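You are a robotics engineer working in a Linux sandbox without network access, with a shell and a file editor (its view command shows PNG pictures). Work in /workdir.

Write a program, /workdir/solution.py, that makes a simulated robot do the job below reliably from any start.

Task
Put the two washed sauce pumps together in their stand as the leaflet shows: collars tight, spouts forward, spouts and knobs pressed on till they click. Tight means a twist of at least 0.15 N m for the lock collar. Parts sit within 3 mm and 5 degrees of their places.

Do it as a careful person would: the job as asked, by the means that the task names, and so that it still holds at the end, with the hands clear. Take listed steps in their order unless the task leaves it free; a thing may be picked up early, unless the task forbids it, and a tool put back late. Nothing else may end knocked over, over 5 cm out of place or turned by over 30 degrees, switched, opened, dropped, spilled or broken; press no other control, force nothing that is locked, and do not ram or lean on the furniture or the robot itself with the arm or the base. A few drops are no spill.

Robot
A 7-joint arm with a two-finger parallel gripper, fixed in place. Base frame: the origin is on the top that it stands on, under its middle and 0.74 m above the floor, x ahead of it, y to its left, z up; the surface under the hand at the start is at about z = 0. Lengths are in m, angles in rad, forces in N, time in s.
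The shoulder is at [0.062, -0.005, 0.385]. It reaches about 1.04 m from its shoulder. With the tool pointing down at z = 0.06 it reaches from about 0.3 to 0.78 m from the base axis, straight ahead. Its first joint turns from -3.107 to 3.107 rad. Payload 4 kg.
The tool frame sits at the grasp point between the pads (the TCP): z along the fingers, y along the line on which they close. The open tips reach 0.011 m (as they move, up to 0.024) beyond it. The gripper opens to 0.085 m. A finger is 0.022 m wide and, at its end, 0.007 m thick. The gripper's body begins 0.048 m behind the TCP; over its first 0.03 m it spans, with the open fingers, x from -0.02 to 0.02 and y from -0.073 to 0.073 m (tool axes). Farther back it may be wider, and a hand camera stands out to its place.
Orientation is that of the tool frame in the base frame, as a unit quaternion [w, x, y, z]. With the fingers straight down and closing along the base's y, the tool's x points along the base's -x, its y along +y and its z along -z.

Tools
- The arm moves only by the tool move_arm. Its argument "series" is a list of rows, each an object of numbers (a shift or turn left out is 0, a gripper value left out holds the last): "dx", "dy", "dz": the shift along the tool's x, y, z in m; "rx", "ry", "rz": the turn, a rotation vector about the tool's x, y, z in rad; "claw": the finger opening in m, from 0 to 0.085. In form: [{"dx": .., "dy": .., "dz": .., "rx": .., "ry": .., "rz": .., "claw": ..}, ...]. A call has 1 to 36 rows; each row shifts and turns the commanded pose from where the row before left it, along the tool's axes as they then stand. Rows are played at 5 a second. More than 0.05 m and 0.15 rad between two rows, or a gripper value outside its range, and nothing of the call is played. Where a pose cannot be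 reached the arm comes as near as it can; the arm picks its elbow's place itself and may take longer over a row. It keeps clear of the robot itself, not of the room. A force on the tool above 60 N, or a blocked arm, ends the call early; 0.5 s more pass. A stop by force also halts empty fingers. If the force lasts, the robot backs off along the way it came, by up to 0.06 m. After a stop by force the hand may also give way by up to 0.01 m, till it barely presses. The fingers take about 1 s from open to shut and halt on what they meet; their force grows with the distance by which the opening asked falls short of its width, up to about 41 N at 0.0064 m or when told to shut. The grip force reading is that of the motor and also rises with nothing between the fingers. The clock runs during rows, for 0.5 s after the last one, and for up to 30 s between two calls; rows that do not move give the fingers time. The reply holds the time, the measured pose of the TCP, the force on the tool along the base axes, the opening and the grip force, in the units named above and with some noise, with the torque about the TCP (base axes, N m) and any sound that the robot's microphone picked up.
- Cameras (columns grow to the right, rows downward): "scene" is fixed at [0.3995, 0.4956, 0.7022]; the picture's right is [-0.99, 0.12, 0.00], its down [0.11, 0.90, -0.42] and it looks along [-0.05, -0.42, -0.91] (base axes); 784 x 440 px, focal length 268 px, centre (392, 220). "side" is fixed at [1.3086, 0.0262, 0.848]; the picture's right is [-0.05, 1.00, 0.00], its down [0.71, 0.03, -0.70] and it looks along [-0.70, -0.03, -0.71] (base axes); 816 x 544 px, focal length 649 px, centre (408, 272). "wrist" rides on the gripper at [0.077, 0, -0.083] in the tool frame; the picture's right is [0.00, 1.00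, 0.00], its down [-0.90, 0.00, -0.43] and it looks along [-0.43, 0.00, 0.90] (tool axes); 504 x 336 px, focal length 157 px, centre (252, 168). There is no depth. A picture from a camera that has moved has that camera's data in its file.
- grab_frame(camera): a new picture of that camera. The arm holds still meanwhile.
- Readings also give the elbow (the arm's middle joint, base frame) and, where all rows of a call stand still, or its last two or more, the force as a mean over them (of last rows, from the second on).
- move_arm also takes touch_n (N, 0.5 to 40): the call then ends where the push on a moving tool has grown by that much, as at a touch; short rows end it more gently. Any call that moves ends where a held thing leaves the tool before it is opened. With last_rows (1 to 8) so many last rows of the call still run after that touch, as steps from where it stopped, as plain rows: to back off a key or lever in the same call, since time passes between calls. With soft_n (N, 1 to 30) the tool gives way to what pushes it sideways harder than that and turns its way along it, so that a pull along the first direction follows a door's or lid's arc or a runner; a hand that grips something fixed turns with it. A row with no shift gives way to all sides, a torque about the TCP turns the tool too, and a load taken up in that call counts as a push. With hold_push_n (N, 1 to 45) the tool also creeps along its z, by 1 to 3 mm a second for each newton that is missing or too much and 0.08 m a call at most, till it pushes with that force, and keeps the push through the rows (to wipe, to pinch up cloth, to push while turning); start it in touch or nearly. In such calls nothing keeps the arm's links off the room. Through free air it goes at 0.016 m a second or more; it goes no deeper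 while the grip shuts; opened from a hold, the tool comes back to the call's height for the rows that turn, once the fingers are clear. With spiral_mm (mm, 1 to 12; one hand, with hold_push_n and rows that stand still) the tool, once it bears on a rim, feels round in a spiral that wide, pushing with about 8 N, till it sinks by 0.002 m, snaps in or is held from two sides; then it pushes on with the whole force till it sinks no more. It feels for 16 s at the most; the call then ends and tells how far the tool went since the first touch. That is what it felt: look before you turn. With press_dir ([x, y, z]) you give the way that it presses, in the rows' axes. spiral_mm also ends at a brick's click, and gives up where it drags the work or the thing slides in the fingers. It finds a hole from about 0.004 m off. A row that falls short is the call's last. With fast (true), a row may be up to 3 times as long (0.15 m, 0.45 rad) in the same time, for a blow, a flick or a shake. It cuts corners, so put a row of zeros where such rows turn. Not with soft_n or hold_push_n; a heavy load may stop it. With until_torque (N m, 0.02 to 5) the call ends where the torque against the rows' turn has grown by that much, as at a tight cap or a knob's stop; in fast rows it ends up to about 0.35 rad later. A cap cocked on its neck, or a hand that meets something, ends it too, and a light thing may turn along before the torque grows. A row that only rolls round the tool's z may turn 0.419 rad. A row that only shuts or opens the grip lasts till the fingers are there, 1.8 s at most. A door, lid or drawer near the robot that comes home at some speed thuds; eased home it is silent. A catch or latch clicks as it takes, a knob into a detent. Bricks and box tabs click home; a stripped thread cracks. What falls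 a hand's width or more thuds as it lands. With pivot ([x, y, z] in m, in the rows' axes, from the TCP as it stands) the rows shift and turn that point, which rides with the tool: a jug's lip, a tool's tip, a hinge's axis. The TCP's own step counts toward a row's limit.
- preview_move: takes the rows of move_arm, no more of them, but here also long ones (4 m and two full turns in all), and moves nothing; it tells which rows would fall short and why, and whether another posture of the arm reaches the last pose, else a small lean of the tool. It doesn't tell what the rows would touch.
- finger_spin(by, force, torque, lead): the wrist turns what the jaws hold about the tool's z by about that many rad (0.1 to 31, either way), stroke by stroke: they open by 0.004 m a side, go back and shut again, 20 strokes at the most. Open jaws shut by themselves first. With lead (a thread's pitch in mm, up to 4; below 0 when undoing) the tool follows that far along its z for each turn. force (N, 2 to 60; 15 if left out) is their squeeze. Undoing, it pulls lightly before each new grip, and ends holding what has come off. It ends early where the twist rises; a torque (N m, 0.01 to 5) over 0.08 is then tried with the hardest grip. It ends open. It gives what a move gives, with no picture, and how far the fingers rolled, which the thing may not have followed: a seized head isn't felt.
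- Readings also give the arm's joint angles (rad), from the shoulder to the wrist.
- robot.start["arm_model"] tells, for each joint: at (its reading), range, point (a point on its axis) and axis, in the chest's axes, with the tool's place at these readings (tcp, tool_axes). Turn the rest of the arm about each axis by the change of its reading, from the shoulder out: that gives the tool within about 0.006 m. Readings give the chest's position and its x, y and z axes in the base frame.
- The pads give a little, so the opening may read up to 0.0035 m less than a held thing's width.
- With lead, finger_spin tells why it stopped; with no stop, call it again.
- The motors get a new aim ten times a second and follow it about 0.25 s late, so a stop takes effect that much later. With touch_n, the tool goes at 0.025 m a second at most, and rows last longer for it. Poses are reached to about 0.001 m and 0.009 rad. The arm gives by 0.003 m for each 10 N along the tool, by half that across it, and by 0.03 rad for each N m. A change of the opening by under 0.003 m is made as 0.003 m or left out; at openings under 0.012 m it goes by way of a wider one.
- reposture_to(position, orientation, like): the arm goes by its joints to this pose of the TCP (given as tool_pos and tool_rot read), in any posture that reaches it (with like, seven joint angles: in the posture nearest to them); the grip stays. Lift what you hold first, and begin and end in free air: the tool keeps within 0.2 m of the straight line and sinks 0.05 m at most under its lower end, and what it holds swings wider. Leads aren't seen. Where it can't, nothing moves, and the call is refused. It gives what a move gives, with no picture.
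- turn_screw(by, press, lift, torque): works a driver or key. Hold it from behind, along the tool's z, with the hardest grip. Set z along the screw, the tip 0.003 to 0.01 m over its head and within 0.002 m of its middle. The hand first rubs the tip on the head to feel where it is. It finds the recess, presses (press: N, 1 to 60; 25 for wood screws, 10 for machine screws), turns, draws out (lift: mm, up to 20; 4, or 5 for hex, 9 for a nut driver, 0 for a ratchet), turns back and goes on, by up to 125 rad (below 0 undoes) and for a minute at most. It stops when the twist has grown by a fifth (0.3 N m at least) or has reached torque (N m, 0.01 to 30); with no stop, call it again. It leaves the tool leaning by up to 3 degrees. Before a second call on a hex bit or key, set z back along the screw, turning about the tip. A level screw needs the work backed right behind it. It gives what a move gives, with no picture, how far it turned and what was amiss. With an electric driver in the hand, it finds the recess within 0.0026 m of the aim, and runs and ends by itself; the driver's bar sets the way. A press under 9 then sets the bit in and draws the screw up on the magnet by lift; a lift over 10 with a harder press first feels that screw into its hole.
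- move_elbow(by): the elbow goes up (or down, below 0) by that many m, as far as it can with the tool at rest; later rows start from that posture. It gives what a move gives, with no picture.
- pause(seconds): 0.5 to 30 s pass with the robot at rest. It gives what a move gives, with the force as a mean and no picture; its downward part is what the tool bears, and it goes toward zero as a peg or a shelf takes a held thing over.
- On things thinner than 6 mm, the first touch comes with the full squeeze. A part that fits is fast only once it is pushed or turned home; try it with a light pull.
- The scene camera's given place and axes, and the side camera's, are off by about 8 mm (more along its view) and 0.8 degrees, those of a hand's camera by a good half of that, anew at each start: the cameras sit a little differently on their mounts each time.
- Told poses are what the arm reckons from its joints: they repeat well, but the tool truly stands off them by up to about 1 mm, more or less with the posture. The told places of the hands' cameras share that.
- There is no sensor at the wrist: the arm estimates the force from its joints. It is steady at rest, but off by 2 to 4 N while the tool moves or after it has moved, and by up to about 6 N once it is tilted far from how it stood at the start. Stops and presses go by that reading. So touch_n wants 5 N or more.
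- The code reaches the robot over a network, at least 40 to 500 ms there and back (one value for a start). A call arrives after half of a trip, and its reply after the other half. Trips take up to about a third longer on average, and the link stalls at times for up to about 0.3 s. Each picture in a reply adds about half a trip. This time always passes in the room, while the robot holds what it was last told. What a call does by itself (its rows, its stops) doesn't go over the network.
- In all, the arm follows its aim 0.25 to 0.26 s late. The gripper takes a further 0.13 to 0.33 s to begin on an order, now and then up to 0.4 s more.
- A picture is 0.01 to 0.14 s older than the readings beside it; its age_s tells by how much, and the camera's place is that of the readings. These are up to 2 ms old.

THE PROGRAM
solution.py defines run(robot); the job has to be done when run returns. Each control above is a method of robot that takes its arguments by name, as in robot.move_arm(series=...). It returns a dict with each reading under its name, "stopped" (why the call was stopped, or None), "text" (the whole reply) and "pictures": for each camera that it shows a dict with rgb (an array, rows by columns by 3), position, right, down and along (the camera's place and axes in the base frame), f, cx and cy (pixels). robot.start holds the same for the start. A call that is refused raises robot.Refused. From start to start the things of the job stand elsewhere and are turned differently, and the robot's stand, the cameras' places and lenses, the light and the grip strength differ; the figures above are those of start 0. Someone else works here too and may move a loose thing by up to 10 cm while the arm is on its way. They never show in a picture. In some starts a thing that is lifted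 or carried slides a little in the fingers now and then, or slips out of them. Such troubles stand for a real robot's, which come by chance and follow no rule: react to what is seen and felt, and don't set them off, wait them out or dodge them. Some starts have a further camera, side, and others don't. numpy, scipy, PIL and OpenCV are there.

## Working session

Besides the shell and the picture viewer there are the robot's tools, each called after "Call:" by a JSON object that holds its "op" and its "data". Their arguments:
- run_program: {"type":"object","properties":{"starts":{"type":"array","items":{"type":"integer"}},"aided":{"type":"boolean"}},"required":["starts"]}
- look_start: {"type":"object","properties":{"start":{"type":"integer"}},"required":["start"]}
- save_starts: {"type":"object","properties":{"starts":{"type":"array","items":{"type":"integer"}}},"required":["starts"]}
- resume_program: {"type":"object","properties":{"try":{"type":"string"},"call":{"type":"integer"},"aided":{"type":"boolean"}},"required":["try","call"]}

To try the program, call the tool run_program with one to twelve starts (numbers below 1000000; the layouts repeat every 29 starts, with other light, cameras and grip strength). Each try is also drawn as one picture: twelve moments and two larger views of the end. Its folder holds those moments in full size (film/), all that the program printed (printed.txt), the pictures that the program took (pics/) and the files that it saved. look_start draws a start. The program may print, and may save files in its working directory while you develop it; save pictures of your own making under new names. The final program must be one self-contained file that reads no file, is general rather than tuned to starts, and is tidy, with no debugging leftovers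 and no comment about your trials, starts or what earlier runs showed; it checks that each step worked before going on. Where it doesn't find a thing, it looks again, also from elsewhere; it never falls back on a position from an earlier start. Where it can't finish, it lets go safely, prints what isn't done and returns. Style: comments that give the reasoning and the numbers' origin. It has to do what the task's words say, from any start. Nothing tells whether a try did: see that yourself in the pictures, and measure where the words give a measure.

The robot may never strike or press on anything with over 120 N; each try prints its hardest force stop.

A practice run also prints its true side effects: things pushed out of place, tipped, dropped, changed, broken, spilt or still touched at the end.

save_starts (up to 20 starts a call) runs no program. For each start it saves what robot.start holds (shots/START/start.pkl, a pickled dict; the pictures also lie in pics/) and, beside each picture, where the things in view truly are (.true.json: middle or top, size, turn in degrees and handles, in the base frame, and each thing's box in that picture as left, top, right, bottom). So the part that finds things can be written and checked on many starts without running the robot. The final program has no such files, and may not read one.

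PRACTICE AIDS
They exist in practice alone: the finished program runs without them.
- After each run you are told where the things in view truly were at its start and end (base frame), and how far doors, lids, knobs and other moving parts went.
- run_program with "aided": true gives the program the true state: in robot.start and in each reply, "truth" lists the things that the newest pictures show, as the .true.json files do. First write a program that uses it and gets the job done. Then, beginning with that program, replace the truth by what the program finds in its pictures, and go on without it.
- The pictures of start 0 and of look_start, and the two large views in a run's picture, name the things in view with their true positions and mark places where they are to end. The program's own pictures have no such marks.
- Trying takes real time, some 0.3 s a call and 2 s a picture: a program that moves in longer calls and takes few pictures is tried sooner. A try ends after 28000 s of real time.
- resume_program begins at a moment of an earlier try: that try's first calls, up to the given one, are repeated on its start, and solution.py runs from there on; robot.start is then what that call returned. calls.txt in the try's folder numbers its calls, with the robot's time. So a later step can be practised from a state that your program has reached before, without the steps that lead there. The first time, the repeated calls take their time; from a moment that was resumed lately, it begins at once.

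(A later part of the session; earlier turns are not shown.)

```bash
cd /workdir && cat src/f_room.py src/g_find.py src/h_survey.py
```

```text
# ---------------------------------------------------------------------------
# The room: what stands where, free ways through it, and places to look from.
# ---------------------------------------------------------------------------

# Room to spare on the way: the arm cuts corners by about a centimetre at full speed.
TRAVEL_ROOM = 18 * MM


class Obstacles:
    """Points on everything that the hand has to keep clear of, over a level floor."""

    def __init__(self, things, floor=0.0):
        self.points = np.vstack([apply(t.T, t.kind.points) for t in things])
        self.things, self.floor = things, floor

    def tree(self):
        return cKDTree(self.points)

    def around(self, point, radius):
        """The same, but quicker to ask, for a hand that stays near a point."""
        near = copy.copy(self)
        near.points = self.points[norm(self.points - point) < radius]
        return near

    def room(self, shape, corners, T, enough):
        """How far a shape at a pose is from them; more than enough is not worked out."""
        world = apply(T, corners)
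        low, high = world.min(0) - enough, world.max(0) + enough
        P = self.points
        for k in (2, 0, 1):
            P = P[(P[:, k] > low[k]) & (P[:, k] < high[k])]
        least = min(world[:, 2].min() - self.floor, enough)
        if low[2] < MAT_TOP:
            least = min(least, (world[:, 2] - ground_under(world, self.things)).min())
        return min(least, shape.distance(apply(inv(T), P)).min()) if len(P) else least

    def hand_room(self, T, width, load=None, enough=TRAVEL_ROOM):
        """The same for the hand, and for a load in it: a kind and its pose in the tool frame."""
        shape = hand(round(width / MM))
        least = self.room(shape, shape.corners, T, enough)
        if load:
            least = min(least, self.room(load[0], load[0].points, T @ load[1], enough))
        return least


def chart_line(a, b):
    """Poses from one chart point to another, the first left out, about half a row apart."""
    change = np.abs(b - a)
    length = norm(change[:3] * (1, max(a[0], b[0]) + 0.2, 1)) + HAND_LENGTH * norm(change[4:])
    count = int(max(length / 0.025, (change[1] + change[3]) / 0.12)) + 1
    return [from_chart(a + (b - a) * (k + 1) / count) for k in range(count)]


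def route(start, goal, obstacles, width, load=None):
    """The lowest free way from a chart point to a pose, or None. Low is best for a part that
    might slip."""
    end = to_chart(goal)
    # Next to its two ends the way can't have more room than they have.
    ends = [obstacles.hand_room(T, width, load) - 2 * MM for T in (from_chart(start), goal)]

    def free(poses, needed):
        return all(obstacles.hand_room(T, width, load) >= needed for T in poses)

    direct = chart_line(start, end)
    if free(direct, TRAVEL_ROOM - 2 * MM):
        return direct[:-1] + [goal]
    for height in np.arange(max(start[2], end[2]) + 1e-3, 0.56, 0.025):
        first, last = (np.r_[p[:2], height, p[3:]] for p in (start, end))
        over = chart_line(first, last)
        if free(over[len(over) // 2:] + over[:len(over) // 2], TRAVEL_ROOM - 2 * MM):
            rise, sink = chart_line(start, first), chart_line(last, end)
            if free(rise, min(ends[0], 4 * MM)) and free(sink, min(ends[1], 4 * MM)):
                return rise + over + sink[:-1] + [goal]
            return None
    return None


def travel_cost(start, T):
    """Roughly the seconds that it takes from a chart point to a pose."""
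    change = np.abs(to_chart(T) - start)
    return max(norm(change[:3] * (1, 0.5, 1)) / 0.23, (change[3] + norm(change[4:])) / 0.67)


def tool_turns():
    """Tool orientations to choose from: upright, or leaning by 20 or 40 degrees."""
    leans = [np.eye(3)] + [rot(lean * DEG * np.array([np.cos(a), np.sin(a), 0]))
                           for lean in (20, 40) for a in np.arange(8) * np.pi / 4]
    return np.array([lean @ rot(a * EZ) @ DOWN for lean in leans for a in np.arange(12) * np.pi / 6])


TOOL_TURNS = tool_turns()
# The camera's place in the tool frame, and a line of sight from it that the fingers leave
# free: 17 degrees off the tool's axis, a little above the middle of the picture.
LENS, SIGHT = np.array([0.077, 0, -0.083]), np.array([-0.29, 0, 0.957])


class Room:
    """What the robot knows of the things round it, and its moves among them."""

    def __init__(self, robot):
        self.arm = Arm(robot)
        self.things = [Thing(PEDESTAL, np.eye(4))]
        # The part in the hand, its pose there, the hold on it, and the tool's pose when it was taken.
        self.held = self.in_hand = self.hold = self.origin = None
        self.lost = {}
        # Until the things are known, the hand keeps above the tallest, the leaflet (0.27 m).
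        self.floor = 0.285

    def of(self, kind):
        return [t for t in self.things if t.kind is kind]

    def loose(self, kind):
        return [t for t in self.of(kind) if not t.mounted]

    def lose(self, thing):
        self.things.remove(thing)
        self.lost[thing.kind] = thing.middle

    def others(self, *left_out):
        return [t for t in self.things if t is not self.held and t not in left_out]

    def obstacles(self, *left_out):
        return Obstacles(self.others(*left_out), self.floor)

    def load(self):
        return self.held and (self.held.kind, self.in_hand)

    def snap(self):
        view = self.arm.snap()
        if self.held:
            self.held.T = view.tool @ self.in_hand
            view.held = Thing(self.held.kind, self.held.T)
        return view

    def way_to(self, T, opening=None):
        width = max(self.arm.width, opening or 0)
        return route(self.arm.chart(), T, self.obstacles(), width, self.load())

    def travel(self, T, opening=None):
        way = self.way_to(T, opening)
        if way is None:
            raise Trouble('no free way was found')
        self.arm.follow(way, opening)

    def look_at(self, point, distance=0.2, wish=EZ, unlike=(), target=None, side=np.zeros(3)):
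        """Take a picture of a point from about that far and from about the wished direction,
        from another one than these earlier pictures, with the camera on that side of the hand."""
        toward = np.tile(-TOOL_TURNS @ SIGHT, (3, 1))
        extra = np.repeat([0, 0.06, 0.13], len(TOOL_TURNS))
        eyes = point + toward * (distance + extra)[:, None]
        poses = np.tile(np.eye(4), (len(eyes), 1, 1))
        poses[:, :3, :3] = np.tile(TOOL_TURNS, (3, 1, 1))
        poses[:, :3, 3] = eyes - poses[:, :3, :3] @ LENS
        cost = strain(poses) + 25 * extra + 12 * (1 - toward @ unit(wish)) + 3 * (1 + poses[:, 2, 2])
        cost -= 6 * poses[:, :3, 0] @ side
        for view in unlike:
            apart = np.arccos(np.clip(toward @ unit(view.T[:3, 3] - point), -1, 1))
            cost += 4 * np.maximum(1 - apart / (30 * DEG), 0)
        start, obstacles = self.arm.chart(), self.obstacles()
        order = [k for k in np.argsort(cost) if np.isfinite(cost[k])]
        order.sort(key=lambda k: cost[k] + 0.35 * travel_cost(start, poses[k]))
        blocks = [(t.kind, inv(t.T)) for t in self.others(target)]
        tries = 0
        for k in order:
            ahead = point + 0.02 * toward[k]
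            if (obstacles.hand_room(poses[k], self.arm.width, self.load()) < TRAVEL_ROOM
                    or any(kind.hides(apply(back, [ahead]), apply(back, eyes[k]))[0]
                           for kind, back in blocks)):
                continue
            way = self.way_to(poses[k])
            if way and self.arm.can_follow(way):
                self.arm.follow(way)
                return self.snap()
            tries += 1
            if tries > 10:
                break
        raise Trouble('no place to look from was found')


# ---------------------------------------------------------------------------
# Finding things anywhere on the table.
# ---------------------------------------------------------------------------

class Sweep:
    """Pictures laid onto level planes over a patch of the table. What lies in such a plane
    falls onto the same cells from every point of view; the rest is smeared out."""

    def __init__(self, views, frame, low, high, cell):
        self.views, self.frame, self.low, self.cell = views, frame, np.array(low), cell
        self.size = tuple(np.ceil((np.array(high) - low) / cell).astype(int))
        x, y = np.meshgrid(*(np.arange(n) * cell for n in self.size))
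        self.x, self.y = (x + low[0]).astype(np.float32), (y + low[1]).astype(np.float32)
        self.layers = {}

    def _laid(self, z, source):
        """Each picture's source on the plane, with a weight that favours near, steep sight."""
        to_frame = np.array([[self.cell, 0, self.low[0]], [0, self.cell, self.low[1]],
                             [0, 0, z], [0, 0, 1]])
        for view in self.views:
            lens = np.array([[view.f, 0, view.centre[0]], [0, view.f, view.centre[1]], [0, 0, 1]])
            H = lens @ (inv(view.T) @ self.frame @ to_frame)[:3]
            eye = apply(inv(self.frame), view.T[:3, 3]).tolist()
            rise = eye[2] - z
            weight = rise ** 4 / ((self.x - eye[0]) ** 2 + (self.y - eye[1]) ** 2 + rise ** 2) ** 3
            ahead = cv2.warpPerspective(view.clear(), H, self.size, flags=cv2.WARP_INVERSE_MAP)
            depth = (inv(view.T) @ self.frame)[2].tolist()
            weight *= ahead * (depth[0] * self.x + depth[1] * self.y + depth[2] * z + depth[3] > 0)
            yield weight, cv2.warpPerspective(source(view), H, self.size, borderMode=cv2.BORDER_REPLICATE,
                                              flags=cv2.WARP_INVERSE_MAP | cv2.INTER_LINEAR)

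    def colour(self, name, z):
        total, weights = 0, 0.05
        for weight, mask in self._laid(z, lambda view: view.mask(name)):
            total, weights = total + weight * mask, weights + weight
        return total / weights

    def edges(self, level, heading):
        """Evidence of an edge in a plane (levels are 6 mm apart) along one of 12 headings."""
        if level not in self.layers:
            total, weights = 0, 0.3
            for weight, image in self._laid(level * 6 * MM, lambda view: view.image):
                gx, gy = (cv2.Sobel(image, -1, *order, ksize=1) for order in ((1, 0), (0, 1)))
                xx, yy, xy = (cv2.transform(v, np.ones((1, 3))) for v in (gx * gx, gy * gy, gx * gy))
                # Twice the gradient's angle, so that dark on light counts like light on dark.
                # It saturates at 25 grey levels, and clutter of all headings cancels out.
                scale = weight / (xx + yy + 25 ** 2)
                total, weights = total + np.dstack([(yy - xx) * scale, -2 * xy * scale]), weights + weight
            self.layers[level] = cv2.GaussianBlur(total / weights[..., None], (0, 0), 0.6)
        if (level, heading) not in self.layers:
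            twice = 2 * heading * np.pi / 12
            along = np.array([[np.cos(twice), np.sin(twice)]])
            self.layers[level, heading] = cv2.transform(self.layers[level], along)
        return self.layers[level, heading]

    def match(self, kind, T):
        """For each cell, how well the kind's edges fit with the pose T moved there."""
        eye = apply(inv(T), EZ * 5)
        P, tangent, _ = kind.edges(eye)
        shown = ~kind.hides(P, eye)
        P, tangent = apply(T, P[shown]), unit(tangent[shown]) @ T[:3, :3].T
        level = np.abs(tangent[:, 2]) < 0.7
        keys = np.c_[P[:, :2] / self.cell, P[:, 2] / (6 * MM),
                     np.arctan2(tangent[:, 1], tangent[:, 0]) * 12 / np.pi][level].round().astype(int)
        keys = keys[::max(1, len(keys) // 70)]
        total = np.zeros(self.size[::-1], np.float32)
        for x, y, z, heading in keys:
            there = np.s_[max(y, 0):min(y, 0) or None, max(x, 0):min(x, 0) or None]
            here = np.s_[max(-y, 0):min(-y, 0) or None, max(-x, 0):min(-x, 0) or None]
            total[here] += self.edges(max(z, 0), heading % 12)[there]
        return total / len(keys)

    def place(self, row, column):
        return self.frame @ flat(self.x[row, column], self.y[row, column])

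    def best(self, kind, T, headings, count=1, bonus=0.0):
        """Scores and poses of the best matches, with the pose T turned to any of these headings.
        bonus is added to each cell's score."""
        score, which = np.full(self.size[::-1], -9.0), np.zeros(self.size[::-1])
        for heading in headings:
            match = self.match(kind, flat(0, 0, 0, heading) @ T) + bonus
            which[match > score] = heading
            score = np.maximum(score, match)
        rows, columns = np.nonzero(score == cv2.dilate(score, np.ones((7, 7))))
        cells = sorted(zip(rows, columns), key=lambda cell: -score[cell])[:count]
        return [(score[cell], self.place(*cell) @ flat(0, 0, 0, which[cell]) @ T) for cell in cells]

    def covers(self, point):
        cell = (apply(inv(self.frame), point)[:2] - self.low) / self.cell
        return (cell > 0).all() and (cell < self.size).all()

    def only_near(self, x, y, radius):
        return np.where(np.hypot(self.x - x, self.y - y) < radius, 0, -5)


def resting(kind, down, ground=0.0):
    """The kind lying with that side down, its middle over the origin."""
    R = between(down, -EZ) if down[2] < 0.99 else rot(np.pi * EX)
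    middle = R @ kind.middle
    return pose((-middle[0], -middle[1], ground - (kind.points @ R[2]).min()), R)


# The mats' middles in the frame of the stand (x forward). They may lie some cm off these.
MAT_PLACES = {PARTS_MAT: (0.0, 0.245), JAR_MAT: (0.0, -0.235)}


def find_bench(views):
    """The stand's frame, roughly, from the two green mats at its sides; and the share of the
    less visible mat that shows."""
    sweep = Sweep(views, np.eye(4), (-0.6, -1.1), (1.2, 1.1), 0.01)
    green = (sweep.colour('green', MAT_TOP) > 0.2).astype(np.float32)
    x, y = np.meshgrid(*[np.arange(-45, 46) * 0.01] * 2)
    best = (-1, None, 0)
    for yaw in np.arange(0, 360, 5) * DEG:
        ahead, left = np.cos(yaw) * x + np.sin(yaw) * y, np.cos(yaw) * y - np.sin(yaw) * x
        shares = []
        for place in MAT_PLACES.values():
            mat = (np.abs(ahead - place[0]) < MAT_HALF[0]) & (np.abs(left - place[1]) < MAT_HALF[1])
            shares.append(cv2.filter2D(green, -1, (mat / mat.sum()).astype(np.float32),
                                       borderType=cv2.BORDER_CONSTANT))
        # The stand faces the table's front, and so away from the robot.
        score = (shares[0] + shares[1]) * (np.cos(yaw) * sweep.x + np.sin(yaw) * sweep.y > 0)
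        cell = np.unravel_index(score.argmax(), score.shape)
        if score[cell] > best[0]:
            best = (score[cell], sweep.place(*cell) @ flat(0, 0, 0, yaw), min(s[cell] for s in shares))
    return best[1:]


def find_fixtures(views, frame, mount):
    """The stand, the two mats and the leaflet. The camera's mount is fitted along with them."""
    sweep = Sweep(views, frame, (-0.5, -0.5), (0.25, 0.5), 4 * MM)
    headings = np.arange(-12, 12.1, 1.5) * DEG
    fixtures = [Thing(kind, sweep.best(kind, np.eye(4), headings, 1, sweep.only_near(*at, 0.09))[0][1], views)
                for kind, at in {STAND: (0, 0), **MAT_PLACES}.items()]
    calibrate(mount, fixtures, fixtures, (8, 6, 5, 4, 4, 3, 3, 2, 2, 2, 1.5, 1.5))
    # The leaflet stands behind the stand and leans back by 31 degrees. Its foot can be mistaken
    # for other lines, so each guess is checked by all four edges in the board's own plane.
    sweep = Sweep(views, fixtures[0].T, (-0.55, -0.45), (0, 0.45), 4 * MM)
    behind, leaning = sweep.only_near(-0.24, 0, 0.16), up(6 * MM) @ turn(EY, 59 * DEG)
    guesses = [guess for heading in headings for guess in sweep.best(LEAFLET, leaning, [heading], 3, behind)]
    boards = []
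    for _, T in sorted(guesses, key=lambda guess: -guess[0])[:30]:
        plane = Sweep(views, T, (-0.32, -0.36), (0.02, 0.36), 4 * MM)
        boards += plane.best(LEAFLET, np.eye(4), [0], 1, np.where(np.abs(plane.x) < 5 * MM, 0, -5))
    boards = [Thing(LEAFLET, T, views) for _, T in sorted(boards, key=lambda board: -board[0])[:6]]
    for board in boards:
        fit(board, views, fixtures, spread(20, 2, 1, 3), (6, 6) + COARSE)
    return fixtures + [max(boards, key=lambda board: support(board, views, fixtures)[0])]


def ground_under(P, things, margin=0.0):
    """The height of the table under points, or of a mat if they are that far within its edge."""
    height = np.zeros(np.shape(P)[:-1])
    for mat in things:
        if mat.kind in MAT_PLACES:
            height[(np.abs(apply(inv(mat.T), P)[..., :2]) < MAT_HALF - margin).all(-1)] = MAT_TOP
    return height


def float_of(thing, others):
    """How far a thing is above the table and the mats; below 0 if it reaches into them."""
    P = apply(thing.T, thing.kind.points)
    return (P[:, 2] - ground_under(P, others, 2.5 * MM)).min()


def distance_between(a, b):
    return b.kind.distance(apply(inv(b.T) @ a.T, a.kind.points)).min()


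def overlap(a, b):
    """How deep two things reach into each other; below 0 if they are apart."""
    apart = norm(a.middle - b.middle)
    if apart > a.kind.radius + b.kind.radius + 0.01:
        return -0.01
    # Two that lie in the same place have no face within the other.
    return max(-distance_between(a, b), -distance_between(b, a), min(a.kind.radius, b.kind.radius) * 0.7 - apart)


def belief(thing, views, others):
    """How well pictures bear out a thing, by its edges and by its colour. A thing that is
    there gets 0.45 to 0.85; a chance fit on other things seldom gets over 0.4."""
    edges, share = support(thing, views, others)
    edges *= min(2 * share, 1)
    if thing.kind.colour is None:
        return edges
    return np.sqrt(edges * max(paint(thing, views, others, thing.kind.colour), 0))


BELIEVED = 0.41


def turned(kind, T, R):
    """A pose after a rotation, in the base's axes, about the kind's middle."""
    middle = apply(T, kind.middle)
    return pose(middle, R) @ pose(-middle) @ T


def nearest_rest(thing, rests):
    """Of these directions in a thing's frame, the one that points down most; in the base's axes."""
    return thing.T[:3, :3] @ max(rests, key=lambda rest: -thing.T[2, :3] @ rest)


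def square_up(thing):
    """Give a round thing the spin in which its y axis is level. A ring has no top or bottom."""
    if thing.kind is BALL:
        thing.T = pose(thing.middle - BALL.middle)
    if thing.kind is RING and thing.T[2, 2] < 0:
        thing.T = turned(RING, thing.T, rot(np.pi * thing.T[:3, 0]))
    if thing.kind.turns == 0:
        thing.T = thing.T @ turn(EZ, np.arctan2(-thing.T[2, 1], -thing.T[2, 0]))


def refine(thing, views, others):
    """Fit a loose thing, and give the belief in it. A small one shows its height and lean only
    roughly; on level ground they are known from the way it rests, unless it clearly leans."""
    kind = thing.kind
    square_up(thing)
    level = Thing(kind, turned(kind, thing.T, between(nearest_rest(thing, kind.rests + kind.falls), -EZ)))
    fit(thing, views, others, spread(6, 4, 8, 10), COARSE)
    rating, thing.level = belief(thing, views, others), False
    if kind.radius < 30 * MM:
        P = apply(level.T, kind.points)
        ground = ground_under([thing.middle], others)[0] if P[:, 2].min() < 0.05 else PLATE_TOP
        level.T[2, 3] += ground - P[:, 2].min()
        fit(level, views, others, spread(6, 0.1, 0.1, 10), COARSE)
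        if float_of(level, others) > -1.5 * MM and belief(level, views, others) > rating - 0.05:
            thing.T, thing.level, rating = level.T, True, max(rating, belief(level, views, others))
    square_up(thing)
    return rating


def rate(kind, poses, views, others, rests):
    """Fit a thing from each of these poses, and from the twins of the best. Gives those that are
    upright or near one of the rests, with their ratings, the best first. A pose that only a fall brings
    about needs more proof."""
    def rated(T):
        thing = Thing(kind, T, views)
        rating = refine(thing, views, others)
        usual, unusual = (nearest_rest(thing, some)[2] for some in (kind.rests, rests))
        return rating - 0.06 * (unusual < usual) - 0.05 * (kind.radius < 30 * MM and not thing.level), thing

    found = sorted(map(rated, poses), key=lambda sighting: -sighting[0])
    found += [rated(turned(kind, thing.T, rot(np.pi * thing.T[:3, :3] @ axis)))
              for _, thing in found[:4] for axis in kind.twins]
    found = [(rating, thing) for rating, thing in found if nearest_rest(thing, rests + [-EZ])[2] < -0.69]
    return sorted(found, key=lambda sighting: -sighting[0])


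def guess(kind, sweep, others, bonus, ground, rests):
    """Poses in which the pictures may show a thing of that kind."""
    guesses = []
    for down in rests:
        T = resting(kind, down, ground)
        # Headings so close that the outline moves by 5 mm from one to the next.
        turns = kind.turns if abs(down[2]) > 0.99 else 1
        headings = np.arange(0, 2 * np.pi / turns, 5 * MM / kind.radius) if turns else [0]
        coloured = sweep.colour(kind.colour, apply(T, kind.middle)[2]) if kind.colour else 0
        found = sweep.best(kind, T, headings, 6, bonus + coloured)
        # The best two of each way to rest are always tried.
        guesses += [(score + (k < 2), T) for k, (score, T) in enumerate(found) if score > 0.1]
    poses = [T for _, T in sorted(guesses, key=lambda guess: -guess[0])[:14]]
    # Thin, shiny parts that stand in their seats on the mat show little in a level plane.
    for mat in others:
        if mat.kind is PARTS_MAT and ground < 0.05:
            seats = [mat.T @ flat(x * MM, y * MM, MAT_TOP) for x, y in SEATS.get(kind, ())]
            poses += [T @ turn(EZ, yaw * DEG) for T in seats if sweep.covers(T[:3, 3])
                      for yaw in range(0, 360 * kind.turns or 1, 30)]
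    return poses


def find_parts(sweep, known, wanted, fallen=False, ground=MAT_TOP / 2, hints=()):
    """Up to the wanted number of each kind, lying at about that height beside the known things.
    hints are further poses to try."""
    found = []
    # What lies on a blue mat belongs to another job.
    size = round(0.05 / sweep.cell)
    foreign = cv2.blur(sweep.colour('blue', MAT_TOP), (size, size)) > 0.25
    for kind, count in wanted.items():
        others = known + found
        taken = np.uint8(foreign & (kind not in (JAR, COVER)))
        for other in others:
            P = apply(inv(sweep.frame) @ other.T, other.kind.points)
            if other.kind not in (LEAFLET, PEDESTAL):
                P = P[np.abs(P[:, 2] - ground - 20 * MM) < 8 * MM]
            if len(P) and other.kind not in MAT_PLACES and (ground < 0.05 or other.kind is not COVER):
                hull = cv2.convexHull(np.int32((P[:, :2] - sweep.low) / sweep.cell))
                cv2.fillConvexPoly(taken, hull, 1)
        rests = kind.rests + kind.falls * fallen
        poses = guess(kind, sweep, others, -5.0 * taken, ground, rests)
        for rating, thing in rate(kind, poses + list(hints), sweep.views, others, rests):
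            # A part that is still at a hinted pose may well be on a peg or a rod.
            stayed = any(norm(thing.middle - apply(T, kind.middle)) < 6 * MM for T in hints)
            solid = [t for t in known + found if t.kind not in MAT_PLACES]
            if count and rating > BELIEVED and (stayed or (
                    all(overlap(thing, t) < min(5 * MM, kind.radius / 5) for t in solid)
                    and -7 * MM < float_of(thing, others) < ground + 8 * MM)):
                found.append(thing)
                count -= 1
    return found


# ---------------------------------------------------------------------------
# The survey: one look over the whole bench.
# ---------------------------------------------------------------------------

# The patch of the table that the job takes up, in the stand's frame.
BENCH = (-0.33, -0.56), (0.27, 0.58)


def locate_bench(room):
    """The stand's frame, roughly: from the first pictures, or else by looking round."""
    arm = room.arm
    views = [View(picture, np.zeros(6), *((arm.T, arm.width) if name == 'wrist' else ()))
             for name, picture in arm.robot.start['pictures'].items()]
    arm.follow([shifted(arm.T, EZ * max(0.34 - arm.T[2, 3], 0.01))], 0.085)
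    for bearing in (0, 45, -45, 90, -90, None):
        frame, share = find_bench(views)
        if share > 0.3:
            return frame
        if bearing is not None:
            views.append(room.look_at(rot(bearing * DEG * EZ) @ EX * 0.5, 0.45))
    raise Trouble('the two green mats were not found')


def look_over(room, frame, distance):
    """Two rows of pictures, a fifth of a metre apart, so that each spot shows in several."""
    ys = np.linspace(-0.42, 0.42, 5) * (-1 if apply(inv(frame), room.arm.T[:3, 3])[1] > 0 else 1)
    stops = [(0.08, y, EX) for y in ys] + [(-0.13, y, EY * np.sign(y + 0.01)) for y in ys[::-1]]
    views = []
    for x, y, lean in stops:
        with contextlib.suppress(Trouble):
            views.append(room.look_at(apply(frame, (x, y, 0)), distance, frame[:3, :3] @ (EZ + 0.35 * lean)))
    return views


def missing_parts(room):
    return {kind: count - len(room.of(kind)) for kind, count in KIT.items() if len(room.of(kind)) < count}


def search_bench(room, frame, views, fallen=False):
    """Add the parts that are still missing, where these pictures show them."""
    sweep = Sweep(views, frame, *BENCH, 3 * MM)
    room.things += find_parts(sweep, room.others(), missing_parts(room), fallen)


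def read_labels(stand, views):
    """Turn the stand's frame to face the way that its labels do; gives the y of the bay with the
    red label. The labels are 80 by 20 mm, halfway up the bays' front walls."""
    def share(colour, x, y):
        P = apply(stand.T, [(x * 63.5 * MM, (y * BAY_PITCH / 2 + along) * MM, z * MM)
                            for along in range(-24, 25, 4) for z in range(18, 35, 4)])
        shown = [(view, P[view.shows(P, [stand])]) for view in views]
        return max([view.at(view.mask(colour), view.project(Q)[None]).mean() for view, Q in shown
                    if len(Q) > 20], default=0)

    readings = {(x, y): share('red', x, y) + max(share('yellow', x, -y), share('orange', x, -y))
                for x in (1, -1) for y in (1, -1)}
    x, y = max(readings, key=readings.get)
    if readings[x, y] < 0.25:
        return None
    stand.T = stand.T @ turn(EZ, np.pi * (x < 0))
    return x * y * BAY_PITCH / 2 * MM


def survey(room):
    """Find everything; gives the stand and the y of its ketchup bay."""
    frame = locate_bench(room)
    views = look_over(room, frame, 0.39)
    fixtures = find_fixtures(views, frame, room.arm.mount)
    if min(support(thing, views, fixtures)[0] for thing in fixtures) < 0.33:
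        views += look_over(room, fixtures[0].T, 0.45)
        fixtures = find_fixtures(views, frame, room.arm.mount)
    stand = fixtures[0]
    room.things += fixtures
    search_bench(room, stand.T, views)
    # A part that wasn't found may be in the way; a jar or a plunger is up to 0.15 m high.
    room.floor = 0.15 * bool(missing_parts(room))
    # Near pictures with the hand turned all round lay bare how the camera is mounted.
    start = room.arm.chart()
    rolls = np.array([60, 140, 220, 300])[::1 if start[3] < np.pi else -1] * DEG
    bearing = to_chart(pose(stand.middle, DOWN))[1]
    near = []
    for roll in rolls:
        side = rot((bearing + roll) * EZ) @ -EX
        near.append(room.look_at(stand.middle, 0.19, EZ + 0.4 * side, target=stand, side=side))
    near.append(room.look_at(stand.middle, 0.22, stand.T[:3, :3] @ (EZ + EX), target=stand))
    level = fixtures[:3] + [t for t in room.things if t.kind in (COLLAR, RING) and tilt_of(t.T) < DEG]
    for thing in level:
        thing.views = views + near
    calibrate(room.arm.mount, level, room.things, COARSE + (1.5, 1.5))
    ketchup = read_labels(stand, near)
    if ketchup is None:
        near.append(room.look_at(stand.middle, 0.22, stand.T[:3, :3] @ (EZ - EX), target=stand))
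        ketchup = read_labels(stand, near + views)
    if ketchup is None:
        raise Trouble("the stand's labels could not be read")
    if missing_parts(room):
        search_bench(room, stand.T, look_over(room, stand.T, 0.28))
    room.floor = 0.0
    return stand, ketchup
```

```bash
cd /workdir && cat src/i_grasp.py src/j_handle.py
```

```text
# ---------------------------------------------------------------------------
# Choosing a grip that suits both where a part lies and where it is to go.
# ---------------------------------------------------------------------------

SPINS = np.arange(24) * 15 * DEG
# The hand comes in and backs off along its axis by this much, and lifts a part by that much:
# enough to draw a cover out of its holder, which is 33 mm deep.
BACK_OFF, LIFT = 55 * MM, 45 * MM
# A part waits this far above its host while the camera looks past it.
HOVER = 35 * MM


@dataclasses.dataclass(eq=False)
class Place:
    """Where a part is to be set down: a pose in the frame of its host."""

    host: Thing
    offset: np.ndarray
    entry: float = 0.0    # from how far above that pose the two can touch
    play: float = 0.0     # the room to each side on the way in; 0 on open ground
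    slack: float = 0.0    # how far above that pose the part may be let go
    beyond: float = 4 * MM  # how far the hand aims past it; that is enough to make a touch of 7 N
    guide: Thing = None   # a rod that the part has to be threaded on first
    firm: bool = False    # whether only the kind's first hold will do
    onward: float = 0.0   # if the part only waits here: the cost of the rest of the way
    goals: tuple = ()     # and the places that it may go on to

    @property
    def T(self):
        return self.host.T @ self.offset

    def after(self, motion, **changes):
        return dataclasses.replace(self, offset=self.offset @ motion, **changes)


def likenesses(kind):
    """The turns of a part, in its own frame, that change nothing."""
    return [turn(EZ, angle) for angle in SPINS[::24 // (kind.turns or 24)]]


def alike(kind, T):
    """All poses that a part may be taken to have: a ball has no axis, and a ring no top."""
    poses = [T @ like for like in likenesses(kind)]
    if kind is BALL:
        poses += [turned(kind, P, rot(lean * DEG * P[:3, 1])) for P in poses for lean in (-40, -20, 20, 40)]
    if kind is RING and tilt_of(T) > 60 * DEG:
        poses += [turned(kind, P, rot(np.pi * P[:3, 0])) for P in poses]
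    return np.array(poses)


def backed(T, by):
    return T @ up(-by)


class Grips:
    """All ways to hold a kind: tool poses in its frame, their holds, and what speaks against each."""

    def __init__(self, kind):
        self.kind, self.fitting, rows = kind, {}, []
        for hold in kind.holds:
            a, b, width, closing, cost = hold
            axis, length, tip = unit(b - a), norm(b - a), tip_reach(width)
            if closing is None:
                sides = [rot(axis * spin) @ EY for spin in (SPINS if kind.turns else SPINS[:1])]
            else:
                sides = [closing, -closing]
            # What is thin and lies low has to be pinched by a corner of the pads: the steps are finer.
            thin = 5 * MM < width < 25 * MM and kind is not PLUNGER
            asides = (0, -4, 4, -6, 6, -8, 8) if thin else (0, -7, 7)
            depths = np.arange(-3, 13, 1.5) if thin else (-6, -3, 0, 3, 5, 7, 10, 14)
            for pitch, aside, deep in itertools.product(SPINS, asides, depths):
                # The hold's line in the plane of the pads, which are 22 mm wide and 37 mm long.
                middle = np.array([aside * MM, 0, tip - deep * MM])
                line = middle + np.outer(np.linspace(-0.5, 0.5, 21) * length, rot(-pitch * EY) @ -EZ)
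                line = line[(np.abs(line[:, 0]) < 11 * MM) & (line[:, 2] < tip) & (line[:, 2] > tip - 37 * MM)]
                contact = length * len(line) / 21
                if contact < min(5 * MM, 0.99 * length):
                    continue
                margin = min(11 * MM - abs(line[:, 0].mean()), tip - line[:, 2].mean())
                if margin < 2.4 * MM:
                    continue
                against = (cost + 2.5 * max(1 - contact / min(length, 14 * MM), 0)
                           + 2.5 * max(1 - margin / (6 * MM), 0) + 0.03 * abs(aside))
                for y in sides:
                    R = np.array([np.cross(y, -axis), y, -axis]).T @ rot(pitch * EY)
                    rows.append((pose((a + b) / 2 - R @ middle, R), hold, against))
        self.T, self.cost = np.array([row[0] for row in rows]), np.array([row[2] for row in rows])
        self.holds = [row[1] for row in rows]
        self.width = np.array([hold[2] for hold in self.holds])
        self.firm = np.array([hold is kind.holds[0] for hold in self.holds])

    def room(self, k, gap, back=0.0):
        """How far the part is from the hand, opened by gap on each side and backed off."""
        if (k, gap, back) not in self.fitting:
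            P = apply(inv(backed(self.T[k], back)), self.kind.points)
            self.fitting[k, gap, back] = hand(round((self.width[k] + 2 * gap) / MM)).distance(P).min()
        return self.fitting[k, gap, back]


grips_of = functools.lru_cache(maxsize=None)(Grips)


# Balls that lie within the hand (x, y, z, radius): a quick way to rule out most poses.
HAND_CORE = np.array([(0, 0, -139, 47), (0, 0, -258, 58), (0, 0, -67, 23), (0, 46, -67, 23), (0, -46, -67, 23),
                      (85, 0, -95, 16), (60, 29, -150, 20), (60, -29, -150, 20), (-45, 0, -95, 15)]) * MM


def awkwardness(tools, width, rise, obstacles):
    """What speaks against tool poses that have to be reached from that much higher up."""
    lean = 1 + tools[..., 2, 2]
    # The fingers' lowest corner has to stay above the table; at 80 degrees of lean the hand does not.
    low = (tools[..., 2, 3] + tools[..., 2, 2] * tip_reach(width) - np.abs(tools[..., 2, 0]) * 11 * MM
           - np.abs(tools[..., 2, 1]) * (width / 2 + 10 * MM))
    low -= ground_under(tools[..., :3, 3] + tools[..., :3, 2] * tip_reach(width)[:, None], obstacles.things)
    cost = np.where((low < MM) | (lean > 0.85), np.inf, 6 * lean)
    there = tools[np.isfinite(cost)]
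    raised, back = there.copy(), there.copy()
    raised[:, 2, 3] += rise
    back[:, :3, 3] -= BACK_OFF * there[:, :3, 2]
    cost[np.isfinite(cost)] += np.max([strain(T) for T in (there, raised, back)], 0)
    for *centre, radius in HAND_CORE:
        P = tools[np.isfinite(cost)][:, :3] @ (*centre, 1)
        hit = (P[:, 2] < radius) | np.isfinite(obstacles.tree.query(P, distance_upper_bound=radius)[0])
        cost[np.isfinite(cost)] += np.where(hit, np.inf, 0)
    return cost


def place_costs(grips, place, obstacles, usable=True):
    """What speaks against each grip at a place."""
    usable = usable & (grips.firm | (not place.firm))
    cost = np.full(len(grips.T), np.inf)
    cost[usable] = place.onward + awkwardness(shifted(place.T, EZ * place.slack) @ grips.T[usable],
                                              grips.width[usable], place.entry + HOVER, obstacles)
    return cost


def free_gap(grips, k, tool, obstacles, gaps, rise=0.0):
    """The widest of these gaps beside a part with which the hand is free at a pose and on its
    way to or from there; None if there is none."""
    width = grips.width[k]

    def free(T, opening, needed):
        return obstacles.hand_room(T, opening, enough=needed + MM) >= needed

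    if not all(free(shifted(tool, EZ * h), width, 1.2 * MM) for h in np.arange(0, rise + MM, 15 * MM)):
        return None
    for gap in gaps:
        gap = min(gap, (0.085 - width) / 2)
        if free(tool, width + gap, 1.2 * MM) and all(
                free(backed(tool, back), width + 2 * gap, (1.2 + 50 * back) * MM)
                and grips.room(k, gap, back) > min(gap - MM, 2 * MM) for back in np.arange(4) * BACK_OFF / 3):
            return gap
    return None


PICK_GAPS, RELEASE_GAPS = (11 * MM, 7 * MM, 4 * MM), (6 * MM, 3 * MM)


@dataclasses.dataclass
class Plan:
    """One grip that takes a part from where it lies to a place."""

    cost: float
    hold: tuple
    part: np.ndarray    # the pose that the part is taken to have
    tool: np.ndarray    # the tool's pose on it
    opening: float      # of the fingers, as they come in
    release: float      # and as they leave
    wish: Place         # the place as it was asked for
    place: Place        # the same, turned as suits the grip


def plans(room, thing, wishes, lift=LIFT, start=None, along=None):
    """Ways to lift a thing and bring it to any of these places in one grip, the easiest first.
    start is a pose to reckon from instead of its present one, along a thing that goes with it."""
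    kind, grips, obstacles = thing.kind, grips_of(thing.kind), room.obstacles(thing, along)
    parts = alike(kind, thing.T if start is None else start)
    places = [wish.after(like) for wish in wishes for like in likenesses(kind)]
    if not places:
        return
    picks = parts[:, None] @ grips.T
    pick_cost = awkwardness(picks, grips.width, lift, obstacles)
    pick_cost += 0.1 * (3 - np.sum(picks[..., :3, :3] * room.arm.T[:3, :3], (-1, -2)))
    place_cost = np.array([place_costs(grips, place, obstacles, np.isfinite(pick_cost.min(0))) for place in places])
    for place, cost in zip(places, place_cost):
        # The camera should see the host, with no tall neighbour in between.
        if place.play:
            mouth = apply(place.T, EZ * (place.entry + 2 * MM))
            eyes = (place.T @ grips.T[np.isfinite(cost)])[:, :3] @ (*LENS, 1) + EZ * (place.entry + HOVER)
            for other in room.others(thing, place.host, place.guide):
                if other.mounted and norm(other.middle - mouth) < 0.15:
                    back = inv(other.T)
                    cost[np.isfinite(cost)] += 1.5 * other.kind.hides(apply(back, eyes), apply(back, mouth), 0)
    pick_order, place_order = pick_cost.argsort(0), place_cost.argsort(0)
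    near_pick = obstacles.around(parts[0, :3, 3], 0.52)

    @functools.lru_cache(maxsize=None)
    def pick_gap(k, i):
        return free_gap(grips, k, picks[i, k], near_pick, PICK_GAPS, lift)

    @functools.lru_cache(maxsize=None)
    def release_gap(k, j):
        tool = shifted(places[j].T, EZ * places[j].slack) @ grips.T[k]
        return free_gap(grips, k, tool, obstacles, RELEASE_GAPS, places[j].entry + HOVER)

    def enter(k, a, b):
        if a < len(parts) and b < len(places):
            cost = grips.cost[k] + pick_cost[pick_order[a, k], k] + place_cost[place_order[b, k], k]
            if np.isfinite(cost):
                heapq.heappush(queue, (cost, k, a, b, False))

    # The costly checks are made only for the most promising grip at a time.
    queue = []
    for k in range(len(grips.T)):
        enter(k, 0, 0)
    for _ in range(12000):
        if not queue:
            return
        cost, k, a, b, checked = heapq.heappop(queue)
        i, j = pick_order[a, k], place_order[b, k]
        if checked:
            openings = grips.width[k] + 2 * np.array([pick_gap(k, i), release_gap(k, j)])
            yield Plan(cost, grips.holds[k], parts[i], picks[i, k], *openings,
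                       wishes[j * len(wishes) // len(places)], places[j])
            enter(k, a + 1, b)
        elif grips.room(k, 0.6 * MM) < 0:
            continue
        elif pick_gap(k, i) is None:
            enter(k, a + 1, b)
        elif release_gap(k, j) is None:
            enter(k, a, b + 1)
        else:
            narrow = max(PICK_GAPS[0] - pick_gap(k, i), 0) + max(RELEASE_GAPS[0] - release_gap(k, j), 0)
            heapq.heappush(queue, (cost + 0.2 * narrow / MM, k, a, b, True))


# Setting a part down and taking it anew costs as much as a rather awkward grip.
REGRIP = 5


def leading_to(room, thing, rests, goals):
    """Those of the rests from which one grip seems to take a thing to any of the goals, each
    with the cost of that."""
    kind, grips, obstacles = thing.kind, grips_of(thing.kind), room.obstacles(thing)
    ahead = np.min([place_costs(grips, goal.after(like), obstacles) + grips.cost
                    for goal in goals for like in likenesses(kind)], 0, initial=np.inf)
    usable = np.isfinite(ahead)
    for rest in rests if usable.any() else ():
        tools = alike(kind, rest.T)[:, None] @ grips.T[usable]
        cost = awkwardness(tools, grips.width[usable], LIFT, obstacles) + ahead[usable]
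        if np.isfinite(cost).any():
            yield dataclasses.replace(rest, onward=rest.onward + REGRIP + cost.min(), goals=goals)


def sure_plans(room, thing, places):
    """A few plans for each of the places, but for a rest only if the way on is really free."""
    places = list(places)
    for _ in range(14):
        some = list(itertools.islice(plans(room, thing, places), 3))
        if not some:
            return
        wish = some[0].wish
        places.remove(wish)
        if not wish.goals or next(plans(room, thing, wish.goals, start=wish.T), None):
            yield from (plan for plan in some if plan.wish is wish)


def open_places(room, thing, down):
    """The two roomiest spots on the mats where a thing may be set down for a new grip."""
    kind, others = thing.kind, room.others(thing)
    points = np.vstack([apply(t.T, t.kind.points) for t in others])
    points = points[points[:, 2] > MAT_TOP + 2 * MM, :2]
    spots = []
    for mat in (t for t in others if t.kind in MAT_PLACES):
        for x, y in itertools.product(np.arange(-4, 6) * 0.02, np.arange(-3, 4) * 0.02):
            clear = norm(points - apply(mat.T, (x, y, 0))[:2]).min()
            spots.append((clear, mat, flat(x, y)))
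    spots = [max((s for s in spots if s[1].kind is mat), key=lambda s: s[0]) for mat in MAT_PLACES]
    rest = resting(kind, np.array(down, float), MAT_TOP)
    wide = norm(apply(rest, kind.points)[:, :2]).max()
    headings = SPINS[:1] if kind.turns == 0 and abs(down[2]) > 0.99 else SPINS[::2]
    return [Place(mat, at @ turn(EZ, heading) @ rest, slack=2 * MM * (kind.radius < 30 * MM))
            for clear, mat, at in spots if clear > wide + 8 * MM for heading in headings]


def peg_places(room):
    """A spout can't stand; it waits on one of the mat's pegs, which are 13 mm high."""
    mat = room.of(PARTS_MAT)[0]
    return [Place(mat, flat(x * MM, y * MM, MAT_TOP, heading), 13 * MM, 0.9 * MM, 2.5 * MM)
            for x, y in SPOUT_PEGS for heading in SPINS]


def vacant(room, thing, places):
    """Those of the places where the thing would be clear of all but its host."""
    return [place for place in places
            if all(overlap(Thing(thing.kind, place.T), other) < -3 * MM
                   for other in room.others(thing, place.host) if not (other.kind is VALVE and other.mounted))]


def all_rests(room, thing):
    """Everywhere that a thing can wait, in any way that it can lie."""
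    rests = [rest for down in thing.kind.rests + thing.kind.falls for rest in open_places(room, thing, down)]
    return rests + (vacant(room, thing, peg_places(room)) if thing.kind is SPOUT else [])


# ---------------------------------------------------------------------------
# Finding a part again, taking it and setting it down.
# ---------------------------------------------------------------------------

def look_twice(room, point, distance, target=None):
    """Two near pictures from different directions, which tell heights too."""
    views = [room.look_at(point, distance, target=target)]
    with contextlib.suppress(Trouble):
        views.append(room.look_at(point, distance, unlike=views, target=target))
    return views


def find_near(room, kind, point, views, reach, left_out=None, hints=()):
    """A thing of that kind within reach of a point, on the table or on a pump's plate, or None."""
    frame = room.of(STAND)[0].T
    centre = apply(inv(frame), point)[:2]
    sweep = Sweep(views, frame, centre - reach, centre + reach, 2 * MM)
    hints = [left_out.T] if left_out else hints
    grounds = [MAT_TOP / 2]
    if kind.radius < 60 * MM and any(t.mounted and norm(t.middle - point) < 0.2 for t in room.of(COVER)):
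        grounds.insert(0 if point[2] > 0.1 and left_out else 1, PLATE_TOP)
    # Unless one may have fallen, the usual ways to rest are tried first.
    for fallen, ground in itertools.product((False, True)[kind in room.lost:], grounds):
        for thing in find_parts(sweep, room.others(left_out), {kind: 1}, fallen, ground, hints):
            return thing
    return None


def inspect(room, thing):
    """Measure a loose thing from near by. Someone may have moved it, or one of its neighbours,
    by up to 0.1 m; it is then found again or given up as lost."""
    for _ in range(3):
        point = thing.middle
        views = look_twice(room, point, 0.15 + 0.9 * thing.kind.radius, thing)
        seen = find_near(room, thing.kind, point, views, 0.025, thing)
        seen = seen or find_near(room, thing.kind, point, views, 0.14, thing)
        if seen is None:
            room.lose(thing)
            raise Trouble(f'the {thing.kind.name} is no longer where it was')
        thing.T, thing.level, thing.views = seen.T, seen.level, views
        for other in room.others(thing):
            if other.kind in KIT and not other.mounted and norm(other.middle - point) < 0.22:
                edges, share = support(other, views, room.others())
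                if share > 0.7 and edges < 0.15:
                    other.T = (find_near(room, other.kind, other.middle, views, 0.14, other) or other).T
        if norm(thing.middle - point) < 0.04:
            return


def hunt(room, kind, hints):
    """Look for a missing part: round the place where one was lost, then over the whole bench.
    hints are poses that it may have dropped into."""
    count = len(room.of(kind))
    if kind in room.lost:
        point = room.lost[kind] * (1, 1, 0)
        views = []
        for wish in (EZ, EZ + 0.7 * EY, EZ - 0.7 * EY, EZ + 0.7 * EX):
            with contextlib.suppress(Trouble):
                views.append(room.look_at(point, 0.3, room.of(STAND)[0].T[:3, :3] @ wish, views))
        thing = views and find_near(room, kind, point, views, 0.22, hints=hints)
        if thing:
            room.things.append(thing)
            return
    for distance in (0.3, 0.39):
        frame = room.of(STAND)[0].T
        search_bench(room, frame, look_over(room, frame, distance), True)
        if len(room.of(kind)) > count:
            return
    raise Trouble(f'no {kind.name} was found')


def reach_for(room, choices):
    """Go to just before the first of these plans' grips that the arm can get to."""
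    for plan in itertools.islice(choices, 12):
        way = room.way_to(backed(plan.tool, BACK_OFF), plan.opening)
        if way and room.arm.can_follow(way + [plan.tool, shifted(plan.tool, EZ * LIFT)]):
            room.arm.follow(way, plan.opening)
            return plan
    return None


def close_on(room, tool, width):
    """Go the last stretch to a grip, wary of a touch, and shut the fingers on that width."""
    arm = room.arm
    # The force reading wanders by 4 N in motion, so 11 N is a sure touch.
    touched = arm.feel(tool, 11)
    if not touched:
        arm.settle(tool)
        opening = arm.width
        arm.jaws(0)
        if abs(arm.width - width) < 3.5 * MM and arm.width > MM:
            return
        arm.jaws(opening)
    arm.follow([backed(tool, BACK_OFF)], stride=0.02)
    raise Trouble('the hand met something on its way in' if touched else 'the fingers missed the part')


def take(room, thing, plan):
    """From just before the grip: check the part once more, grip it and lift it."""
    arm, others = room.arm, room.others(thing)
    view = room.snap()
    thing.T = plan.part
    fit(thing, thing.views + [view] * 2, others, spread(2, 0.1, 0.1, 3) if thing.level else spread(2, 1, 2, 3))
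    edges, share = support(thing, [view], others)
    if (share > 0.4 and edges < 0.18) or gap(thing.T, plan.part)[0] > 6 * MM:
        raise Trouble(f'the {thing.kind.name} was moved')
    close_on(room, thing.T @ inv(plan.part) @ plan.tool, plan.hold[2])
    # The pads have drawn the hold's line into their middle plane.
    room.held, room.in_hand, room.hold = thing, inv(arm.T) @ thing.T, plan.hold
    a, b = apply(room.in_hand, plan.hold[:2])
    room.in_hand = pose((a + b) / 2 * (1, 0, 1), between(unit(b - a), unit((b - a) * (1, 0, 1)))) \
        @ pose(-(a + b) / 2) @ room.in_hand
    room.origin = arm.T
    arm.follow([shifted(arm.T, EZ * LIFT)], stride=0.02)


def measure_in_hand(room, view):
    """The part can only have slid along the pads and turned between them."""
    kind, others, axes = room.held.kind, room.others(), view.tool[:3, :3]
    doubt = np.array([2 * MM, 0.7 * MM, 0.7 * MM, 0.7 * DEG, 3 * DEG, 0.7 * DEG])
    if room.hold[3] is None and kind.turns:
        # Held by a round section, it may also have turned about that.
        doubt[3:] = np.maximum(doubt[3:], 5 * DEG * np.abs(room.in_hand[:3, 2]))
    start = view.held.T

    def tried(T, scale):
        view.held.T = T
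        fit(view.held, [view], others, doubt * (scale, 1, scale, 1, scale, 1), COARSE, axes)
        return support(view.held, [view], others)[0], view.held.T

    rating, T = tried(start, 1)
    if rating < 0.45:
        # It may have slid down, or swung about the pads.
        grip = view.tool @ up(tip_reach(room.hold[2]) - 8 * MM)
        for slide, swing in itertools.product((0, 4 * MM, 9 * MM), (0, 9 * DEG, -9 * DEG)):
            other, at = tried(shifted(grip @ turn(EY, swing) @ inv(grip) @ start, -EZ * slide), 3)
            if other - 0.05 > rating:
                rating, T = other - 0.05, at
    view.held.T = room.held.T = T
    room.in_hand = inv(view.tool) @ T


def take_aim(room, place):
    """From above a place, measure the part and its host in one picture, so that the errors of
    camera and arm cancel. Gives the tool's poses where the two first meet and at the end."""
    view = room.snap()
    measure_in_hand(room, view)
    goal = place.T
    if place.play:
        host = Thing(place.host.kind, place.host.T)
        fit(host, [view], room.others(place.host), spread(1.2, 0.4, 0.1, 0.7))
        goal = host.T @ place.offset
    mouth = shifted(goal, EZ * place.entry)
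    if place.guide:
        rod = Thing(place.guide.kind, goal @ inv(place.T) @ place.guide.T)
        fit(rod, [view], room.others(place.guide), spread(0.5, 0.1, 0.4, 1))
        mouth[:2, 3] = apply(rod.T, EZ * rod.kind.points[:, 2].max())[:2]
    return mouth @ inv(room.in_hand), goal @ inv(room.in_hand)


def work_in(room, place, mouth, seat):
    """Lower the part to its seat. Where it stands on a rim, feel round for the way in: first
    along the camera's line of sight, where the aim is least sure. Gives how far it is still up."""
    arm = room.arm
    top, bottom = mouth[2, 3], seat[2, 3]

    def on_line(height, aside):
        T = blend(seat, mouth, np.clip((height - bottom) / max(top - bottom, MM), 0, 1))
        T[2, 3] = height
        return shifted(T, aside)

    def sink(height, aside):
        arm.settle(on_line(height, aside))
        arm.feel(on_line(bottom - place.beyond, aside), 7)
        return arm.T[2, 3]

    sight = unit((arm.T[:3, :3] @ -LENS) * (1, 1, 0))
    pattern = [np.zeros(3)] + [rot(angle * DEG * EZ) @ sight * ring * 1.3 * place.play for ring, angle in (
        (1, 0), (1, 180), (1, 90), (1, 270), (2, 0), (2, 180), (1.5, 45), (1.5, 225), (1.5, 135), (1.5, 315))]
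    centre, height = np.zeros(3), sink(top + 3 * MM, np.zeros(3))
    steps = pattern[1:]
    # After a touch the hand gives way by up to 2 mm; the lowest rim stands 7 mm above its seat.
    while place.play and height > bottom + 4.2 * MM and steps:
        aside = centre + steps.pop(0)
        arm.play([shifted(arm.T, EZ * 2.5 * MM)])
        reached = sink(height + 2.5 * MM, aside)
        if reached < height - 3.5 * MM:
            centre, height, steps = aside, reached, pattern[1:]
    return arm.T[2, 3] - bottom


def let_go(room, opening):
    arm = room.arm
    thing, room.held = room.held, None
    thing.T = arm.T @ room.in_hand
    arm.jaws(opening)
    arm.follow([backed(arm.T, BACK_OFF)], stride=0.02)


def set_down(room, place, opening, forces=()):
    """Carry the held part to a place and set it down there; push it home with these forces."""
    arm, kind = room.arm, room.held.kind
    for _ in range(3):
        room.travel(shifted(place.T, EZ * (place.entry + HOVER)) @ inv(room.in_hand))
        mouth, seat = take_aim(room, place)
        if gap(arm.T, shifted(mouth, EZ * HOVER))[1] > 2 * DEG:
            # The part hangs askew. Set it straight, and measure again from there.
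            arm.follow([shifted(mouth, EZ * HOVER)])
            mouth, seat = take_aim(room, place)
        if abs(arm.width - room.hold[2]) > 4 * MM:
            raise Slipped('the fingers no longer hold the part')
        arm.clicked = False
        arm.follow([shifted(mouth, EZ * 3 * MM)], stride=0.02)
        short = work_in(room, place, mouth, seat)
        # A part that is well on its rod can't fall off, and finds the rest of the way when let go.
        if short < 4.2 * MM or not place.play or (place.guide and short < place.entry - 35 * MM):
            if forces:
                arm.press(forces)
            let_go(room, opening)
            return
        arm.follow([shifted(arm.T, EZ * (place.entry + HOVER - short))], stride=0.02)
    raise Trouble(f'the {kind.name} would not go in')


def put_aside(room):
    """Free the hand safely: set the part back where it was taken."""
    arm = room.arm
    room.travel(shifted(room.origin, EZ * LIFT))
    arm.feel(shifted(room.origin, -EZ * 2 * MM), 7)
    let_go(room, min(room.hold[2] + 12 * MM, 0.085))


def move_aside(room, thing, rests):
    """Lay a loose thing on one of these rests; whether there was a grip for that."""
    inspect(room, thing)
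    plan = reach_for(room, sure_plans(room, thing, rests))
    if plan:
        take(room, thing, plan)
        set_down(room, plan.place, plan.release)
    return bool(plan)


def make_room(room, thing):
    """Move away the loose neighbour that is most in the way of the hand: near, and tall."""
    near = [t for t in room.others(thing) if t.kind in KIT and not t.mounted and distance_between(t, thing) < 0.12]
    for other in sorted(near, key=lambda t: distance_between(t, thing) - t.middle[2] / 2):
        rests = []
        for rest in all_rests(room, other):
            apart = distance_between(Thing(other.kind, rest.T), thing)
            if apart > distance_between(other, thing) + 0.02:
                rests.append(dataclasses.replace(rest, onward=60 * max(0.12 - apart, 0)))
        if move_aside(room, other, rests):
            return
    raise Trouble(f'no grip on the {thing.kind.name} was found')
```

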